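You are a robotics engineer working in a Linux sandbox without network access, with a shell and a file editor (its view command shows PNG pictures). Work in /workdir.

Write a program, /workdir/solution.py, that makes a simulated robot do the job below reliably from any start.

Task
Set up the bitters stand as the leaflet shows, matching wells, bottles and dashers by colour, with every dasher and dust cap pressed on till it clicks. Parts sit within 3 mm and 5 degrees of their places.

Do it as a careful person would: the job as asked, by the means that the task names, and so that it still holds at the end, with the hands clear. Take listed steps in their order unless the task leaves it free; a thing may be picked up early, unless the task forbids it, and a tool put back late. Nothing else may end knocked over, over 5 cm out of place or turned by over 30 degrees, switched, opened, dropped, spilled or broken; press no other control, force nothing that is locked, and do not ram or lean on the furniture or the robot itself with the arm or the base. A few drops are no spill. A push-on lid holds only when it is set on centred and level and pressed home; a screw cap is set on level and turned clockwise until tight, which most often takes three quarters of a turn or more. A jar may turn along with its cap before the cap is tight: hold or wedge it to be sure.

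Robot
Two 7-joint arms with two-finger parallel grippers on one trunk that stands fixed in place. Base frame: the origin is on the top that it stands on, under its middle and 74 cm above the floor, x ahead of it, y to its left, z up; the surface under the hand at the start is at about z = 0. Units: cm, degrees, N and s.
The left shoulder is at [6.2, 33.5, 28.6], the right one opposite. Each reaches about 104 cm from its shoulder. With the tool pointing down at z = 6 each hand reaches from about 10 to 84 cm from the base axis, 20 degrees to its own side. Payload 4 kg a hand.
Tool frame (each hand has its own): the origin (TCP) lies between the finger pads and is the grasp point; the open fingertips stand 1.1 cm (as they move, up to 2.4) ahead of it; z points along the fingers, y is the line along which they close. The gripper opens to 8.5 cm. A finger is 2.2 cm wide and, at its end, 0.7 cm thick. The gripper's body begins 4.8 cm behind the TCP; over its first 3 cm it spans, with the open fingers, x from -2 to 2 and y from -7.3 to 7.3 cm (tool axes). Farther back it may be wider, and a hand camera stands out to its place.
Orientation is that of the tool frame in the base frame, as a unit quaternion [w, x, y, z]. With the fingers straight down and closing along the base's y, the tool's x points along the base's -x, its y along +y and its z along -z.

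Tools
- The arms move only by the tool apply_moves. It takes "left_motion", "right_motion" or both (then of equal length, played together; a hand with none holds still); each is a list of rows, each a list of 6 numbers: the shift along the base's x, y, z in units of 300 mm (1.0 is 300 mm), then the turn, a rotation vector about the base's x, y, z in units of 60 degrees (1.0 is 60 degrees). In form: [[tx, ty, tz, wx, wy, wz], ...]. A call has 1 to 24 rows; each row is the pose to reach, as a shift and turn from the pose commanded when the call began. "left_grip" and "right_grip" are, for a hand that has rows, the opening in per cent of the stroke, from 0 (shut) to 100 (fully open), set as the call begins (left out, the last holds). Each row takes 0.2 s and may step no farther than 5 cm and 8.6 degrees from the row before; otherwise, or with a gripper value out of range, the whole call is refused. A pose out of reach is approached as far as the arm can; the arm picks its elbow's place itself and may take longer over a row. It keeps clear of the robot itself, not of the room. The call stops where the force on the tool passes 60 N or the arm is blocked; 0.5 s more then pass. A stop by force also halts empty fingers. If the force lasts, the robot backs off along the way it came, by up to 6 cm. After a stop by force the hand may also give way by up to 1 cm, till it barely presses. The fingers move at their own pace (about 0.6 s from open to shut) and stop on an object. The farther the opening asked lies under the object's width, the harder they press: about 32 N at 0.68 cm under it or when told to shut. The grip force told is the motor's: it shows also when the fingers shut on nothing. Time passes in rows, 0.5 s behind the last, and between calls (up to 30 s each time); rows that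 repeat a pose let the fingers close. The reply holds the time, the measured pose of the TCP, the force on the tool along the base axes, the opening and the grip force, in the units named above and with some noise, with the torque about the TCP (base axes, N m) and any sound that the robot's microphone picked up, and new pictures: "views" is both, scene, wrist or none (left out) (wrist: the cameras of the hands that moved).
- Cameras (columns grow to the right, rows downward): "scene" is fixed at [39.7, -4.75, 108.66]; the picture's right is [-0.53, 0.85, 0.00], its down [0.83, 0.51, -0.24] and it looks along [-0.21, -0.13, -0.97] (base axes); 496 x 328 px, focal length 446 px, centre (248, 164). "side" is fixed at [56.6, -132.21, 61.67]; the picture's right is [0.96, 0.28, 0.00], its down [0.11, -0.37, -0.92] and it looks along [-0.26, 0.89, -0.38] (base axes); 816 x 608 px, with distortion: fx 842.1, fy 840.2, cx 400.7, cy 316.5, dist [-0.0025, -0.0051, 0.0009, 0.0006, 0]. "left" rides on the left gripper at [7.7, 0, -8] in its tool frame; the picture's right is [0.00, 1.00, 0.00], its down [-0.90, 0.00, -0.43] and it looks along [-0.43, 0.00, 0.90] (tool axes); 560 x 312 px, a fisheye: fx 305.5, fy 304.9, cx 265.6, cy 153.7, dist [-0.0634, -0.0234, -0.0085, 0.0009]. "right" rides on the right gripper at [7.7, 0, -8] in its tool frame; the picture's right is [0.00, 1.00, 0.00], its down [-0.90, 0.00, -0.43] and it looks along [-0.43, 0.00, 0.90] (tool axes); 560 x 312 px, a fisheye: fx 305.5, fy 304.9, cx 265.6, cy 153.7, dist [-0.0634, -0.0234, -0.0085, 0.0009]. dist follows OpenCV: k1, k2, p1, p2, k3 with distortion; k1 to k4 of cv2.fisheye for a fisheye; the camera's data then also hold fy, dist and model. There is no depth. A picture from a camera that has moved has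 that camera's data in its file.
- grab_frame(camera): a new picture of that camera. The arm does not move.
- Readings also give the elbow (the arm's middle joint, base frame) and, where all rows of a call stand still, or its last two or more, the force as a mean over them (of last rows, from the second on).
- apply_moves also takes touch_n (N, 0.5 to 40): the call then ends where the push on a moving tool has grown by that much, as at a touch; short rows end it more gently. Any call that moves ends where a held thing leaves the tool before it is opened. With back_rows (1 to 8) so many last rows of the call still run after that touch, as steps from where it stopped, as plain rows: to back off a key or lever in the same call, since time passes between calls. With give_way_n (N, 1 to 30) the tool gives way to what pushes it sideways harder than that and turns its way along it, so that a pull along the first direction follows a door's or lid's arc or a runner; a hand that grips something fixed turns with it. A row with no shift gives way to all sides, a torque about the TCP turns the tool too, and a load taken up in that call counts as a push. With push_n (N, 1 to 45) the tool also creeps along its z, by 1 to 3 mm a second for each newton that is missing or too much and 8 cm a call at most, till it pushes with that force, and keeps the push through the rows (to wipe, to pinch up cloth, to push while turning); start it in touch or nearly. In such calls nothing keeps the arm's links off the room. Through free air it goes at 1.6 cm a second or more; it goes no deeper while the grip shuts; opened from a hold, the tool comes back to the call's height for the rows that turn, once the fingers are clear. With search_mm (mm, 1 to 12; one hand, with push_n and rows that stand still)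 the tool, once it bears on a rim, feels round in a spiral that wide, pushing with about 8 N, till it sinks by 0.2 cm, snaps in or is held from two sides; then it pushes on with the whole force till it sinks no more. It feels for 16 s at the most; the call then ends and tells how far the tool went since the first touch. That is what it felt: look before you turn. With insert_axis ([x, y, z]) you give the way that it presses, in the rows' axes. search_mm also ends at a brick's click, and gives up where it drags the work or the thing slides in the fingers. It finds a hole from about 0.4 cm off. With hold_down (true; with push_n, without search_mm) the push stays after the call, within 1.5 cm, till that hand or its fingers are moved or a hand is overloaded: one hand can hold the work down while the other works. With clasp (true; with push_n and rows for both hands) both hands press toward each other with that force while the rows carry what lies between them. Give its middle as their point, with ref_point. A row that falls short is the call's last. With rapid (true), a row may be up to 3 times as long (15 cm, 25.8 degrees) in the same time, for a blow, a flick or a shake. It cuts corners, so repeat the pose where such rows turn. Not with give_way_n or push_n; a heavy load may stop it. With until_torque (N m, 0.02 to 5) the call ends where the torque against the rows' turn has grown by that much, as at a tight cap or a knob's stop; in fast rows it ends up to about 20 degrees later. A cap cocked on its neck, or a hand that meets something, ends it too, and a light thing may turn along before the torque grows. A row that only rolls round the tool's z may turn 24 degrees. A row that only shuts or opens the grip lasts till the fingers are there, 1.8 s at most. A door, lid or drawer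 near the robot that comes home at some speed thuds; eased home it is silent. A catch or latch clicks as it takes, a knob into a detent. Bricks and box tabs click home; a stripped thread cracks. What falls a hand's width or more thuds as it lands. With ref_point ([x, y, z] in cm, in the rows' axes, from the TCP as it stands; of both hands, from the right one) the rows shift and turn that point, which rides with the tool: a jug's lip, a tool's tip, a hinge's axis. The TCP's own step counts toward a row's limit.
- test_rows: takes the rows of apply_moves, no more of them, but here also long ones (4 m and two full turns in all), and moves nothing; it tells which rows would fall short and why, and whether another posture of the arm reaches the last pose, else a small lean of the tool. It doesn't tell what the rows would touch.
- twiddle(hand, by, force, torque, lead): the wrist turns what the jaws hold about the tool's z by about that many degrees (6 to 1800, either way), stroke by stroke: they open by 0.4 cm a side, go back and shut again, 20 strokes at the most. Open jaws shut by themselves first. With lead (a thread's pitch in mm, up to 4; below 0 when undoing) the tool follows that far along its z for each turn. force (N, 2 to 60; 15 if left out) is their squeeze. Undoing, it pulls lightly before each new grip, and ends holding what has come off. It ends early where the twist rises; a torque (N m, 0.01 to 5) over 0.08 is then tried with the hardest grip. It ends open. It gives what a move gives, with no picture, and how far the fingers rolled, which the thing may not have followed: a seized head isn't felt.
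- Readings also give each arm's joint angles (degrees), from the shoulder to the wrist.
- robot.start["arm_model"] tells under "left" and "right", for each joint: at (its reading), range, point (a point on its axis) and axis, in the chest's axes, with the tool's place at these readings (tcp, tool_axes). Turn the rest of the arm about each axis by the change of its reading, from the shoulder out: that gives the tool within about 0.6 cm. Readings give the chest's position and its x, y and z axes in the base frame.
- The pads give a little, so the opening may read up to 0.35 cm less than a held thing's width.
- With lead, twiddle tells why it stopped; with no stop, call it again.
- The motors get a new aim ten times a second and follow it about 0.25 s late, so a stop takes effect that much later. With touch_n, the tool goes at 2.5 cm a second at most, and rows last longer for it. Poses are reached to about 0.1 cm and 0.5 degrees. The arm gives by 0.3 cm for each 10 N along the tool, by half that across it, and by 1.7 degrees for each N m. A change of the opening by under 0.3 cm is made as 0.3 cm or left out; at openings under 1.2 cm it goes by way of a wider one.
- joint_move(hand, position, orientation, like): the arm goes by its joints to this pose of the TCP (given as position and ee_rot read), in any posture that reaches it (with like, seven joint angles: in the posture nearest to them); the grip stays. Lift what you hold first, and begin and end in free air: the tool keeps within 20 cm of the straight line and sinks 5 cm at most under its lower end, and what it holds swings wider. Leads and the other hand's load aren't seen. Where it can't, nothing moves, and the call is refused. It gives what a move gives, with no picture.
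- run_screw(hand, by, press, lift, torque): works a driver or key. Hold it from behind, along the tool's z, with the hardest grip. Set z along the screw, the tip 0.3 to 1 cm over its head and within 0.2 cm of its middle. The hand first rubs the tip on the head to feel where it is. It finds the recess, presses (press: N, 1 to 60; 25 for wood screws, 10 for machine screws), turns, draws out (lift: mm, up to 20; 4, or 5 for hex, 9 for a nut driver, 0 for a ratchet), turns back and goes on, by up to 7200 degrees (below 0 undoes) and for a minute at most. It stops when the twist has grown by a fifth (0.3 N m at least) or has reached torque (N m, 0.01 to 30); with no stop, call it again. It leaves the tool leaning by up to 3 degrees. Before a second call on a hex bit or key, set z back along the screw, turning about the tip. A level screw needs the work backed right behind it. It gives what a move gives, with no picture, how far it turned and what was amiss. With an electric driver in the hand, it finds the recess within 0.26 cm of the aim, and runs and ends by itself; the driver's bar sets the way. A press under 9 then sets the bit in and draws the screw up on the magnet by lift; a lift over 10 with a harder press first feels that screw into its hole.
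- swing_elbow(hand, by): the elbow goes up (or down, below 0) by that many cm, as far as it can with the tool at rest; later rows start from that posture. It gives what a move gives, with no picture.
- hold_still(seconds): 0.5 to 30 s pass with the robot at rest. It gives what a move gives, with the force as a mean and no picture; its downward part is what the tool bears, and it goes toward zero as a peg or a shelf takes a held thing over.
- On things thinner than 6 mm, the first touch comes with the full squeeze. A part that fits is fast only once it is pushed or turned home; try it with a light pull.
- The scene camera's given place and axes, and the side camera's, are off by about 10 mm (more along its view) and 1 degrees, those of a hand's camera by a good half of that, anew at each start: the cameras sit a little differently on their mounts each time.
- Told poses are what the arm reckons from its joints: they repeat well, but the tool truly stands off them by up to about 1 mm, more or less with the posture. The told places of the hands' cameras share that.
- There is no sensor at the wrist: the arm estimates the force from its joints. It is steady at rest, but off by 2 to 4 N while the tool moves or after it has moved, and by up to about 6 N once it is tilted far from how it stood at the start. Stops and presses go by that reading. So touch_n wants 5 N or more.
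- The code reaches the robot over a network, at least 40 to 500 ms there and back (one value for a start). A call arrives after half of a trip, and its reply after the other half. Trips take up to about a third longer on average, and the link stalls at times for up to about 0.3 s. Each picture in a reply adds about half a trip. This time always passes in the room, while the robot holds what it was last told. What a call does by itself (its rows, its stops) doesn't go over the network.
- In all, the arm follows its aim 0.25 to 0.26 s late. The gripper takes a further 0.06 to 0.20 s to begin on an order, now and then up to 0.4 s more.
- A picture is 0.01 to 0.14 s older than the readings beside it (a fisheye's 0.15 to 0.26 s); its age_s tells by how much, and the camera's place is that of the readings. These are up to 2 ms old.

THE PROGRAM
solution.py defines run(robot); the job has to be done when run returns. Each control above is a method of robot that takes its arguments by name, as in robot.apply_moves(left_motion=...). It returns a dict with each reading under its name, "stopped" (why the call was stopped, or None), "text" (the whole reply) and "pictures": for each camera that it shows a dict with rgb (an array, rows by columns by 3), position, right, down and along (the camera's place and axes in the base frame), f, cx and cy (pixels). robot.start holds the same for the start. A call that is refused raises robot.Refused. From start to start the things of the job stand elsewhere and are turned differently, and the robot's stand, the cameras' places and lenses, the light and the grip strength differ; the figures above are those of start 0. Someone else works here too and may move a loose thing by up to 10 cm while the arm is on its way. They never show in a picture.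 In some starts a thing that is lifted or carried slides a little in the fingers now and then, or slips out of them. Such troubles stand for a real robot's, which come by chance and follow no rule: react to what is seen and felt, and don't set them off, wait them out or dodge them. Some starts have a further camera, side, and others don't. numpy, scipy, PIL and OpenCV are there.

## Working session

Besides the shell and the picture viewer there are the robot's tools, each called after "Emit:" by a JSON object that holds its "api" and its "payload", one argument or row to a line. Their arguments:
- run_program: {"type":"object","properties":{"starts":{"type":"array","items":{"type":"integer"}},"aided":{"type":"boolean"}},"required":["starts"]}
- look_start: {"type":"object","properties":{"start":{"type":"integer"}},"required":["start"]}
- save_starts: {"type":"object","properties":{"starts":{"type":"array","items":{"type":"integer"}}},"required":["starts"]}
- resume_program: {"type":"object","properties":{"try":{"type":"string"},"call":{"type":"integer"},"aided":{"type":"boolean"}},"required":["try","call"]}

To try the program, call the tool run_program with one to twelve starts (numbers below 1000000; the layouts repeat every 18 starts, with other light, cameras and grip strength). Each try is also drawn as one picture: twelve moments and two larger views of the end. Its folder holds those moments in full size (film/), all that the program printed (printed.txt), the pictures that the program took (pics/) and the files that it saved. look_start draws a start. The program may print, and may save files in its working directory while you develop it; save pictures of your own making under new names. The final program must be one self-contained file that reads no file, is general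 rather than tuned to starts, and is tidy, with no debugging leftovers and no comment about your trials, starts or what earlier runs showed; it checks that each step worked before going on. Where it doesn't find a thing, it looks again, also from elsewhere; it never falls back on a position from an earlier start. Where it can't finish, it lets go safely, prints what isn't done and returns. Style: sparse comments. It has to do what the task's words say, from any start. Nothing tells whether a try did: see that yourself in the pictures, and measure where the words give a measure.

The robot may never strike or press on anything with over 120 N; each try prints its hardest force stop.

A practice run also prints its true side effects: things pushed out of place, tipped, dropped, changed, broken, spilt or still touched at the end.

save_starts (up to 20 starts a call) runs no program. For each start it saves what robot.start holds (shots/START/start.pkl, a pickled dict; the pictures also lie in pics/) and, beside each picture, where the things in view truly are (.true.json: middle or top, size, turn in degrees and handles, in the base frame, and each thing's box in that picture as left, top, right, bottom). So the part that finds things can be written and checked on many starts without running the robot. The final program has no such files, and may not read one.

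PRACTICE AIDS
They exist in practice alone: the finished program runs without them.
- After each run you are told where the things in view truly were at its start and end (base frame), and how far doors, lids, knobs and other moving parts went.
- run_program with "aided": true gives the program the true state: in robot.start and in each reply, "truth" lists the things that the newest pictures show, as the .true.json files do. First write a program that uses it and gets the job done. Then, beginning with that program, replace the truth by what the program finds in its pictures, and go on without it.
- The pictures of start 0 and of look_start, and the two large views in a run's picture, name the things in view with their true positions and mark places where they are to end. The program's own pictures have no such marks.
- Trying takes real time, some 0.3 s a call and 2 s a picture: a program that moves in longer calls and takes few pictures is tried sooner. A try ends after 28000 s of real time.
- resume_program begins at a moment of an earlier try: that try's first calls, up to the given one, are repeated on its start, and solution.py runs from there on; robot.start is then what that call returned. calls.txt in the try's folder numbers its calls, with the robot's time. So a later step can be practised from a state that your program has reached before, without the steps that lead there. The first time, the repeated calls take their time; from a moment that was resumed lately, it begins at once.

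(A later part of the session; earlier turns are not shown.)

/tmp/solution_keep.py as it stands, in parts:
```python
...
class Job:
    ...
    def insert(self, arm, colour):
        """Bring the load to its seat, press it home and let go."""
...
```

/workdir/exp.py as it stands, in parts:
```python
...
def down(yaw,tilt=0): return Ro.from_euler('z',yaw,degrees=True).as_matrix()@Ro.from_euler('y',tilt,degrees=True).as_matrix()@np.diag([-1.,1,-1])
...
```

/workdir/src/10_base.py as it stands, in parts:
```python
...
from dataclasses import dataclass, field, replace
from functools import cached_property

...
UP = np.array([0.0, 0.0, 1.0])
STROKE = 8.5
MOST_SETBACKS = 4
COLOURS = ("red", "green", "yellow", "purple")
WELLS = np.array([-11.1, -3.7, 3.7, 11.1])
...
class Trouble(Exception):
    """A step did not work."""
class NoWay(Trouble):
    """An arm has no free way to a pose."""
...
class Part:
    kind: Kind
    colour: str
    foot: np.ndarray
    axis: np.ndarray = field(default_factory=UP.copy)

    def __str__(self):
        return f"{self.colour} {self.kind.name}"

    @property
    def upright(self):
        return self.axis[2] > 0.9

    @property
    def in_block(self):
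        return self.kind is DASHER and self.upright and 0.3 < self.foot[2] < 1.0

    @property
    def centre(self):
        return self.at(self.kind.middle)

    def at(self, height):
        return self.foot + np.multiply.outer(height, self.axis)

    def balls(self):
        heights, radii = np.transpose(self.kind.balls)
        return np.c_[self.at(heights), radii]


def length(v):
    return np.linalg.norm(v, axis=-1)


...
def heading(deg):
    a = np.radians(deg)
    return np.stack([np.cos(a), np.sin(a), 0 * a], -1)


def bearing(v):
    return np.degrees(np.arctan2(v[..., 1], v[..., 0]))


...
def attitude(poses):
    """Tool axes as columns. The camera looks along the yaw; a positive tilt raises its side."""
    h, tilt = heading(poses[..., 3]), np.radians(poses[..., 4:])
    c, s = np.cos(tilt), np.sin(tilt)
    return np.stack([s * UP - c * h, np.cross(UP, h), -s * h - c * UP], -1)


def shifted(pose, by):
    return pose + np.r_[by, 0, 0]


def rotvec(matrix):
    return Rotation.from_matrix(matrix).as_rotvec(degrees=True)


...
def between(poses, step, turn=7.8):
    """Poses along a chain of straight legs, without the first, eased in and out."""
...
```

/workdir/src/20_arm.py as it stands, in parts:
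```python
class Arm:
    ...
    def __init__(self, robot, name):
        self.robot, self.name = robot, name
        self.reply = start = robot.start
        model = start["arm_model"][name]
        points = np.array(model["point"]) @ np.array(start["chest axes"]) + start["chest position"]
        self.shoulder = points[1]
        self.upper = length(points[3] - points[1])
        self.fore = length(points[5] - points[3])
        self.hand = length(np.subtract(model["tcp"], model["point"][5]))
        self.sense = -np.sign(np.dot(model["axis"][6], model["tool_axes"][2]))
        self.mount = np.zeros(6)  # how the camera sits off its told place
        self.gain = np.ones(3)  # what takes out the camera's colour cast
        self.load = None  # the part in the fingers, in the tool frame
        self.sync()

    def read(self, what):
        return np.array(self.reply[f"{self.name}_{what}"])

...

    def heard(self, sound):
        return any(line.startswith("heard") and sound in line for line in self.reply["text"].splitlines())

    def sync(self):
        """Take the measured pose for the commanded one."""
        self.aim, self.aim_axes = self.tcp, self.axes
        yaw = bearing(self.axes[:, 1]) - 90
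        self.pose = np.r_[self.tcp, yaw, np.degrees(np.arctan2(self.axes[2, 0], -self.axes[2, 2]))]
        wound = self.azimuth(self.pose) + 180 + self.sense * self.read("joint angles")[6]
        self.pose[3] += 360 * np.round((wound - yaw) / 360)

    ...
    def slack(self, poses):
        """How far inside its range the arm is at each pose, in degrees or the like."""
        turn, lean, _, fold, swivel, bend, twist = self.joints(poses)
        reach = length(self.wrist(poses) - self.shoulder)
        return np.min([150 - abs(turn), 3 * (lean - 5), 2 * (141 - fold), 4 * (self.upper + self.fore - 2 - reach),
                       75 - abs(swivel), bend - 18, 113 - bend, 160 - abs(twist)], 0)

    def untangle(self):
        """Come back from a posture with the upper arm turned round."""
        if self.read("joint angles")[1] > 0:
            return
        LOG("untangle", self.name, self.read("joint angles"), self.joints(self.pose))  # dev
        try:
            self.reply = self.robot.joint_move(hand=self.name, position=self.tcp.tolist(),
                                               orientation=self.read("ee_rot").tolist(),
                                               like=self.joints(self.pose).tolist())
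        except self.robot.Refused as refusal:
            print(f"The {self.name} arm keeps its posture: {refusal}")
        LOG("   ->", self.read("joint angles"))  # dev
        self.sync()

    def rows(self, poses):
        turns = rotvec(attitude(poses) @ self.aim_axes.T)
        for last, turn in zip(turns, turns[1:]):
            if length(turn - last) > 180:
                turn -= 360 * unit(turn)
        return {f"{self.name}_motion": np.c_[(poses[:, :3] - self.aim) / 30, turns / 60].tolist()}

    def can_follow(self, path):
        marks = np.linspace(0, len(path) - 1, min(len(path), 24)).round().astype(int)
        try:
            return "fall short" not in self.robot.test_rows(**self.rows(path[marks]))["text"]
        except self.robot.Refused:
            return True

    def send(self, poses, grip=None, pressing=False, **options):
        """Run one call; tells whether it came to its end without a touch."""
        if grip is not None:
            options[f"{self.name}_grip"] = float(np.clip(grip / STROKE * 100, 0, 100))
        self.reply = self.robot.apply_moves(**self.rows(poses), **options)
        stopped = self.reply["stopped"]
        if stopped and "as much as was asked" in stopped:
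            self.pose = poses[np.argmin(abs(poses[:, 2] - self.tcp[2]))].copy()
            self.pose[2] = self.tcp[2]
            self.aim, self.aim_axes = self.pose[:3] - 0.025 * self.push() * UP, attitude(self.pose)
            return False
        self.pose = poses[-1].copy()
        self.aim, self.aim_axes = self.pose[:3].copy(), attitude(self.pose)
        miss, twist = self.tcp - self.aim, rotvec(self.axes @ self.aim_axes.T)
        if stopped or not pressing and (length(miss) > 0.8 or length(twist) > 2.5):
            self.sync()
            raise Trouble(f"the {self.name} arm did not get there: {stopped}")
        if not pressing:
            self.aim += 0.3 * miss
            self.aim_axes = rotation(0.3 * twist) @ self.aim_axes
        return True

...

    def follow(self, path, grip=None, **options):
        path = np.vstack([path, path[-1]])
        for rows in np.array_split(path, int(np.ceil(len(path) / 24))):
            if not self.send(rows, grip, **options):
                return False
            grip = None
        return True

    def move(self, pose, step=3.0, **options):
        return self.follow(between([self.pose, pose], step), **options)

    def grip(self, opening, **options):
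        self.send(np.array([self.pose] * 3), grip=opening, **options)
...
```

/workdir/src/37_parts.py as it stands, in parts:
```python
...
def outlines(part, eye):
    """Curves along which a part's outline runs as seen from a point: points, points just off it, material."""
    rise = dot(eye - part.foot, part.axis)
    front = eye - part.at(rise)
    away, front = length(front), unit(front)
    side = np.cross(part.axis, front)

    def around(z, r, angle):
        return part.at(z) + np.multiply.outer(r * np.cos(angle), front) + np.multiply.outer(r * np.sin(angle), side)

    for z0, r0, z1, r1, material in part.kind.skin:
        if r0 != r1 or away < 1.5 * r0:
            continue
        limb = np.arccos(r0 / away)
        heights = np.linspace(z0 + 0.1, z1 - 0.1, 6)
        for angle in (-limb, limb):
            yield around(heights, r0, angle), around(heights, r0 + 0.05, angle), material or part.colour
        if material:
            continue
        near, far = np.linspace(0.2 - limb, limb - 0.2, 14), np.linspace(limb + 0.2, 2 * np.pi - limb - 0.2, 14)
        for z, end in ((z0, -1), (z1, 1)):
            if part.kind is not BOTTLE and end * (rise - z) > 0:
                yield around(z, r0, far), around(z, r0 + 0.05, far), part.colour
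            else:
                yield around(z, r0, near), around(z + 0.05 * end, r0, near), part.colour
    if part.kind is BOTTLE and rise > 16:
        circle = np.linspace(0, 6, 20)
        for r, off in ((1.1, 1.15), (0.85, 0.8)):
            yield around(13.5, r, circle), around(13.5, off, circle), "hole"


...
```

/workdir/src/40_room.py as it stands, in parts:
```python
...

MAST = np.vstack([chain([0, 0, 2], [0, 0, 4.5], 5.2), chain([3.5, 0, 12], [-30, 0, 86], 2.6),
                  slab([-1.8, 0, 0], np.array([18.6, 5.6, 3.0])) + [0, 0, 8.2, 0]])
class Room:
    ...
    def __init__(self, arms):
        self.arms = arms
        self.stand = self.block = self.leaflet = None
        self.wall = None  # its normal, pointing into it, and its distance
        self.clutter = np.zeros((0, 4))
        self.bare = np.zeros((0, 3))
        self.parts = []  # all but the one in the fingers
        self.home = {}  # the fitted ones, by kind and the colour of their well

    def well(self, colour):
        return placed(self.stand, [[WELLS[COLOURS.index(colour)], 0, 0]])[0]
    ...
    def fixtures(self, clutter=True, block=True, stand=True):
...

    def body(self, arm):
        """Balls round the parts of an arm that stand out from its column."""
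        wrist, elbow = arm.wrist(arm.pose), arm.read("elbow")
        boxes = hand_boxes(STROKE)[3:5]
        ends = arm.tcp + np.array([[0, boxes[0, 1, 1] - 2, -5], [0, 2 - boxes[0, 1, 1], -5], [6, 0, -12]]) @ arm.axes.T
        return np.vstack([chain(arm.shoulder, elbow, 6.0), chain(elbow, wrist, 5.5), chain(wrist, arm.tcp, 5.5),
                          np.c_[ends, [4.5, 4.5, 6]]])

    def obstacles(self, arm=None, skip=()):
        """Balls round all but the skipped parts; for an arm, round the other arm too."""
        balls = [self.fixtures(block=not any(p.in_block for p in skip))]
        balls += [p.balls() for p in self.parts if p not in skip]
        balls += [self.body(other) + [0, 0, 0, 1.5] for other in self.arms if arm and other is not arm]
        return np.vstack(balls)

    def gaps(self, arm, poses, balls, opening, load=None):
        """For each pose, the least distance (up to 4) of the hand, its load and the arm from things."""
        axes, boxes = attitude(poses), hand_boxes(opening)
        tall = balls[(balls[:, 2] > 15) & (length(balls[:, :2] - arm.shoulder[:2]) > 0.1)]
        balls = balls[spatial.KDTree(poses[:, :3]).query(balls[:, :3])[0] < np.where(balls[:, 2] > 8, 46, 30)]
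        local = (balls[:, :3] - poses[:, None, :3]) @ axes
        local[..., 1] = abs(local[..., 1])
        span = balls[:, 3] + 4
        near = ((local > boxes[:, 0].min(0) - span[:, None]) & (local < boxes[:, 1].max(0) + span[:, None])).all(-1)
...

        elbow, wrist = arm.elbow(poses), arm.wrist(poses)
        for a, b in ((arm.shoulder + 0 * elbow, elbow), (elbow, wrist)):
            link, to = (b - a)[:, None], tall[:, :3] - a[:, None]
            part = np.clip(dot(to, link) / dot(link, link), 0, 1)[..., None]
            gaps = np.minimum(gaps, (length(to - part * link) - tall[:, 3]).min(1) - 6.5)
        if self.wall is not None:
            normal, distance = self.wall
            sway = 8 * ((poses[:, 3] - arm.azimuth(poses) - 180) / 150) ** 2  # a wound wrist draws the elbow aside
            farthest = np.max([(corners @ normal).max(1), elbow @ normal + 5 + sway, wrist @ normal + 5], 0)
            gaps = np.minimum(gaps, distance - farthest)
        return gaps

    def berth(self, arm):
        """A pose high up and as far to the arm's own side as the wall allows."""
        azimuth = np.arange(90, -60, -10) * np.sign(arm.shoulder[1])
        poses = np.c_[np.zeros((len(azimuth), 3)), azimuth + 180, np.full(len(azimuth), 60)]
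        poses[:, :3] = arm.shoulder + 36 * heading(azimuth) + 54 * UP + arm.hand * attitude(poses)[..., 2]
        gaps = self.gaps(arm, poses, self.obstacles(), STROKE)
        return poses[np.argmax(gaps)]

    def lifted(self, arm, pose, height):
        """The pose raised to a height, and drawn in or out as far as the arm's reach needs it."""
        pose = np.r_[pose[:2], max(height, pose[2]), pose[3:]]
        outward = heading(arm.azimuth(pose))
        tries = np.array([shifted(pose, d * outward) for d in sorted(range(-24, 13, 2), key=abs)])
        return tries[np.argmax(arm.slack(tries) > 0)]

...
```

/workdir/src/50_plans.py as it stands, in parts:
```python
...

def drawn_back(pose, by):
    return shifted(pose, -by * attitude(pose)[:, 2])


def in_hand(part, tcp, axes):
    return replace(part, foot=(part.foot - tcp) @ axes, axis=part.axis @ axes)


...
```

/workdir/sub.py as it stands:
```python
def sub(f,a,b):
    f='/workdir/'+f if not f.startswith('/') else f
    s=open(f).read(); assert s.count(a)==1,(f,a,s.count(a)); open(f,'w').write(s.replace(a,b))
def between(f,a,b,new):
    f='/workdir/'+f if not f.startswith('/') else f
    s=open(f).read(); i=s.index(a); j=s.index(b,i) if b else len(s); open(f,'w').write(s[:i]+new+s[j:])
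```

```bash
cd /workdir && grep -ho "heard.*" runs/022_*/log.txt | sort | uniq -c | sort -rn | head; cat > /tmp/e1.py <<'EOF'
import sys; sys.path.insert(0,'/workdir')
from sub import *
f='src/10_base.py'
sub(f,"MOST_SETBACKS = 4","MOST_SETBACKS = 12\nMOST_TILT = 62")
sub(f,'''    @property
    def centre(self):''','''    @property
    def lying(self):
        return abs(self.axis[2]) < 0.9

    @property
    def centre(self):''')
f='src/20_arm.py'
sub(f,'''        self.load = None  # the part in the fingers, in the tool frame
''','''        self.load = None  # the part in the fingers, in the tool frame
        self.stride = 40  # how far the wrist may turn in one call, for that swings the elbow aside
        self.clicks = 0
''')
between(f,"    def heard(self","    def sync(self","")
between(f,"    def rows(self","        turns = ",'''    def lift_elbow(self):
        if length(self.read("elbow") - self.elbow(self.pose)) > 4.5:
            with contextlib.suppress(self.robot.Refused):
                self.reply = self.robot.swing_elbow(hand=self.name, by=20)

    def rows(self, poses):
''')
sub(f,'''        self.reply = self.robot.apply_moves(**self.rows(poses), **options)
        stopped = self.reply["stopped"]
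''','''        try:
            self.reply = self.robot.apply_moves(**self.rows(poses), **options)
        except self.robot.Refused as refusal:
            raise Trouble(f"a move of the {self.name} arm was refused: {refusal}") from refusal
        stopped = self.reply["stopped"]
        self.clicks += any(line.startswith("heard") and "snap" in line for line in self.reply["text"].splitlines())
        if self.load and self.opening < SHUT:
            raise Trouble(f"the {self.load} slipped out of the fingers")
''')
sub(f,'''            self.sync()
            raise Trouble(f"the {self.name} arm did not get there: {stopped}")''','''            raise Trouble(f"the {self.name} arm did not get there: {stopped or 'it fell short'}")''')
between(f,"    def follow(self","    def move(self",'''    def follow(self, path, grip=None, **options):
        path = np.vstack([path, path[-1]])
        turn = abs(np.diff(np.c_[path[:, 3] - self.azimuth(path), path[:, 4]], axis=0)).sum()
        for rows in np.array_split(path, int(np.ceil(max(len(path) / 24, turn / self.stride)))):
            if not self.send(rows, grip, **options):
                return False
            if turn > 10:
                self.lift_elbow()
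            grip = None
        return True

''')
sub('src/10_base.py',"STROKE = 8.5\n","STROKE = 8.5\nSHUT = 0.35\n")

f='src/37_parts.py'
sub(f,'''        if r0 != r1 or away < 1.5 * r0:
            continue
''','''        if r0 != r1:
            continue
        if away < 1.5 * r0:
            z = z1 if rise > z1 else z0
            if not material:
                yield around(z, r0, circle), around(z, r0 + 0.05, circle), part.colour
            continue
''')
sub(f,'''    side = np.cross(part.axis, front)

''','''    side, circle = np.cross(part.axis, front), np.linspace(0, 6, 20)

''')
sub(f,"        circle = np.linspace(0, 6, 20)\n","")

f='src/40_room.py'
between(f,"    def body(self","    def gaps(self",'''    def obstacles(self, arm=None, skip=(), parked=True):
        """Balls round all but the skipped parts; for an arm, round the other one too, in its berth or as it is."""
        balls = [self.fixtures(block=not any(p.in_block for p in skip))]
        balls += [p.balls() for p in self.parts if p not in skip]
        balls += [body(other, self.berths[other] if parked else other.pose)
                  for other in self.arms if arm and other is not arm]
        return np.vstack(balls)

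''')
sub(f,'''MAST = np.vstack''','''def body(arm, pose):
    """Balls round the parts of an arm that stand out from its column."""
    wrist, elbow = arm.wrist(pose), arm.elbow(pose)
    ends = pose[:3] + np.array([[0, 5.3, -5], [0, -5.3, -5], [6, 0, -12]]) @ attitude(pose).T
    return np.vstack([chain(arm.shoulder, elbow, 7.5), chain(elbow, wrist, 7.0), chain(wrist, pose[:3], 7.0),
                      np.c_[ends, [6, 6, 7.5]]])


MAST = np.vstack''')
between(f,"            sway = 8","        return gaps\n",'''            roomier = max(distance, arm.shoulder @ normal + 9)  # the arm's own column is clear of the wall
            gaps = np.min([gaps, distance - (corners @ normal).max(1), distance - wrist @ normal - 5,
                           roomier - elbow @ normal - 11], 0)
''')
between(f,"    def berth(self","    def lifted(self",'''    def settle_arms(self):
        """Give each arm a berth, high up and as far to its own side as the wall allows, and its stride."""
        for arm in self.arms:
            azimuth = np.arange(90, -60, -10) * np.sign(arm.shoulder[1])
            poses = np.c_[np.zeros((len(azimuth), 3)), azimuth + 180, np.full(len(azimuth), 80)]
            poses[:, :3] = arm.shoulder + 36 * heading(azimuth) + 54 * UP + arm.hand * attitude(poses)[..., 2]
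            wide = poses[:, :3] @ self.wall[0] < self.wall[1] - 15
            gaps = self.gaps(arm, poses, self.obstacles(), STROKE)
            self.berths[arm] = poses[np.argmax(np.minimum(gaps, 0.5) + wide)]
            arm.stride = 150 if self.wall[1] - arm.shoulder @ self.wall[0] > 50 else 40

''')
s=open('/workdir/'+f).read(); i=s.index("    def lifted(self"); open('/workdir/'+f,'w').write(s[:i].rstrip()+"\n")
sub(f,'''        self.home = {}  # the fitted ones, by kind and the colour of their well
''','''        self.home = {}  # the fitted ones, by kind and the colour of their well
        self.berths = {}
''')
sub('src/20_arm.py','''    def untangle(self):''','''    def lifted(self, pose, height=0.0):
        """The pose raised to a height, and drawn in or out as far as the reach needs it."""
        pose = np.r_[pose[:2], max(height, pose[2]), pose[3:]]
        outward = heading(self.azimuth(pose))
        tries = np.array([shifted(pose, d * outward) for d in sorted(range(-24, 13, 2), key=abs)])
        return tries[np.argmax(self.slack(tries) > 0)]

    def untangle(self):''')
between('src/50_plans.py',"def drawn_back(","def in_hand(","")
sub('src/10_base.py',"def rotvec(matrix):",'''def drawn_back(pose, by):
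    return shifted(pose, -by * attitude(pose)[:, 2])


def rotvec(matrix):''')
open('/workdir/src/45_routes.py','w').write('''class Router:
    """Finds a way for an arm to a goal that keeps clear of everything."""

    def __init__(self, room, arm, goal, opening):
        self.arm, self.ends = arm, np.array([arm.pose, goal])
        self.gaps = partial(room.gaps, arm, balls=room.obstacles(arm, parked=False), opening=opening, load=arm.load)
        self.end_gaps = self.gaps(self.ends)
        self.least_slack = min(arm.slack(self.ends).min(), 0) - 4
        self.random = np.random.default_rng(0)

    def free(self, path, wanted):
        """Which poses keep a wanted gap; near the ends, a little less than these have will do."""
        away = length((path[:, None] - self.ends) * [1, 1, 1, 0.1, 0.1])
        needs = np.minimum((self.end_gaps - 0.15 + 0.25 * away).min(1), wanted)
        return (self.arm.slack(path) > self.least_slack) & (self.gaps(path) >= needs)

    def passable(self, chain, wanted=0.8):
        return self.free(between(chain, 1.5), wanted).all()

    def exit(self, end, height):
        """A pose at a height with a free way to one of the ends, straight over it or back along the tool."""
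        pose = self.ends[end]
        back = drawn_back(pose, max(height - pose[2], 0) / max(np.cos(np.radians(pose[4])), 0.5))
        tops = [self.arm.lifted(top, height) for top in (pose, back)]
        return next((top for top in tops if self.passable([pose, top], min(self.end_gaps[end], 0.4) - 0.25)), None)

    def arc(self, a, b):
        """From one pose to another with the wrist swinging round the shoulder."""
        arm, t = self.arm, np.linspace(0, 1, 13)
        poses = a + t[:, None] * (b - a)
        ends = arm.wrist(np.array([a, b])) - arm.shoulder
        azimuth, radius, height = (np.interp(t, [0, 1], v) for v in (bearing(ends), length(ends[:, :2]), ends[:, 2]))
        wrist = arm.shoulder + radius[:, None] * heading(azimuth) + height[:, None] * UP
        poses[:, :3] = wrist + arm.hand * attitude(poses)[..., 2]
        return poses

    def grow(self, tree, aim):
        """Lengthen a tree's nearest branch toward a pose; gives that branch."""
        branch = min(tree, key=lambda branch: length((branch[-1] - aim) * [1, 1, 1, 0.3, 0.3]))
        path = between([branch[-1], aim], 1.5)
        count = np.argmin(np.r_[self.free(path, 0.8), False])
        if count == len(path) or count > 3:
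            branch = branch + [aim if count == len(path) else path[count - 3]]
            tree.append(branch)
        return branch

    def wander(self, a, b):
        """A chain of poses from one to another, where two random trees that grow from them meet."""
        trees, spine = ([[a]], [[b]]), self.arc(a, b)
        for turn in [1, -1] * 40:
            aim = self.random.choice(spine) + self.random.normal([0, 0, 4, 0, 0], [12, 12, 8, 50, 20])
            aim[2] = max(aim[2], min(a[2], b[2]))
            one, other = trees[::turn]
            first = self.grow(one, aim)
            second = self.grow(other, first[-1])
            if second[-1] is first[-1]:
                rest, chain = (first + second[-2::-1])[::turn][1:], [a]
                while rest:
                    skip = next((i for i in range(len(rest) - 1, 0, -1) if self.passable([chain[-1], rest[i]])), 0)
                    chain, rest = chain + [rest[skip]], rest[skip + 1:]
                return chain
        return None

    def crossings(self, floor):
        """Chains of poses between two exits, the lowest and plainest first."""
        start, goal = self.ends[:, 2]
        low = max(floor, goal if self.arm.load else min(start, goal))
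        heights = sorted({low, max(low, start), max(low, goal), *np.arange(np.ceil(low) + 1.5, 46, 2.5)})
        exit_at = cache(self.exit)
        for wanted, height in itertools.product((2.0, 0.8), heights):
            a, b = exit_at(0, height), exit_at(1, height)
            if a is not None and b is not None:
                yield from (chain for chain in ([a, b], self.arc(a, b)) if self.passable(chain, wanted))
        for height in (low + 6, low, low + 12, low):
            a, b = (next(top for h in (height, low, low - 5, low - 10, 0) if (top := exit_at(end, h)) is not None)
                    for end in (0, 1))
            if chain := self.wander(a, b):
                yield chain

    def legs(self, floor):
        """The way up, across and down."""
        if self.least_slack > -40:
            for chain in itertools.islice(self.crossings(floor), 12):
                legs = [self.ends[0], chain[0]], chain, [chain[-1], self.ends[1]]
                if self.arm.can_follow(np.vstack([between(leg, 3.0) for leg in legs])):
                    return legs
        raise NoWay(f"there is no free way for the {self.arm.name} arm")
''')
sub('src/10_base.py',"from functools import cached_property","from functools import cache, cached_property, partial")
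EOF
python3 /tmp/e1.py
```

```text
     60 heard: snap
      1 heard from the black dust cap.
```

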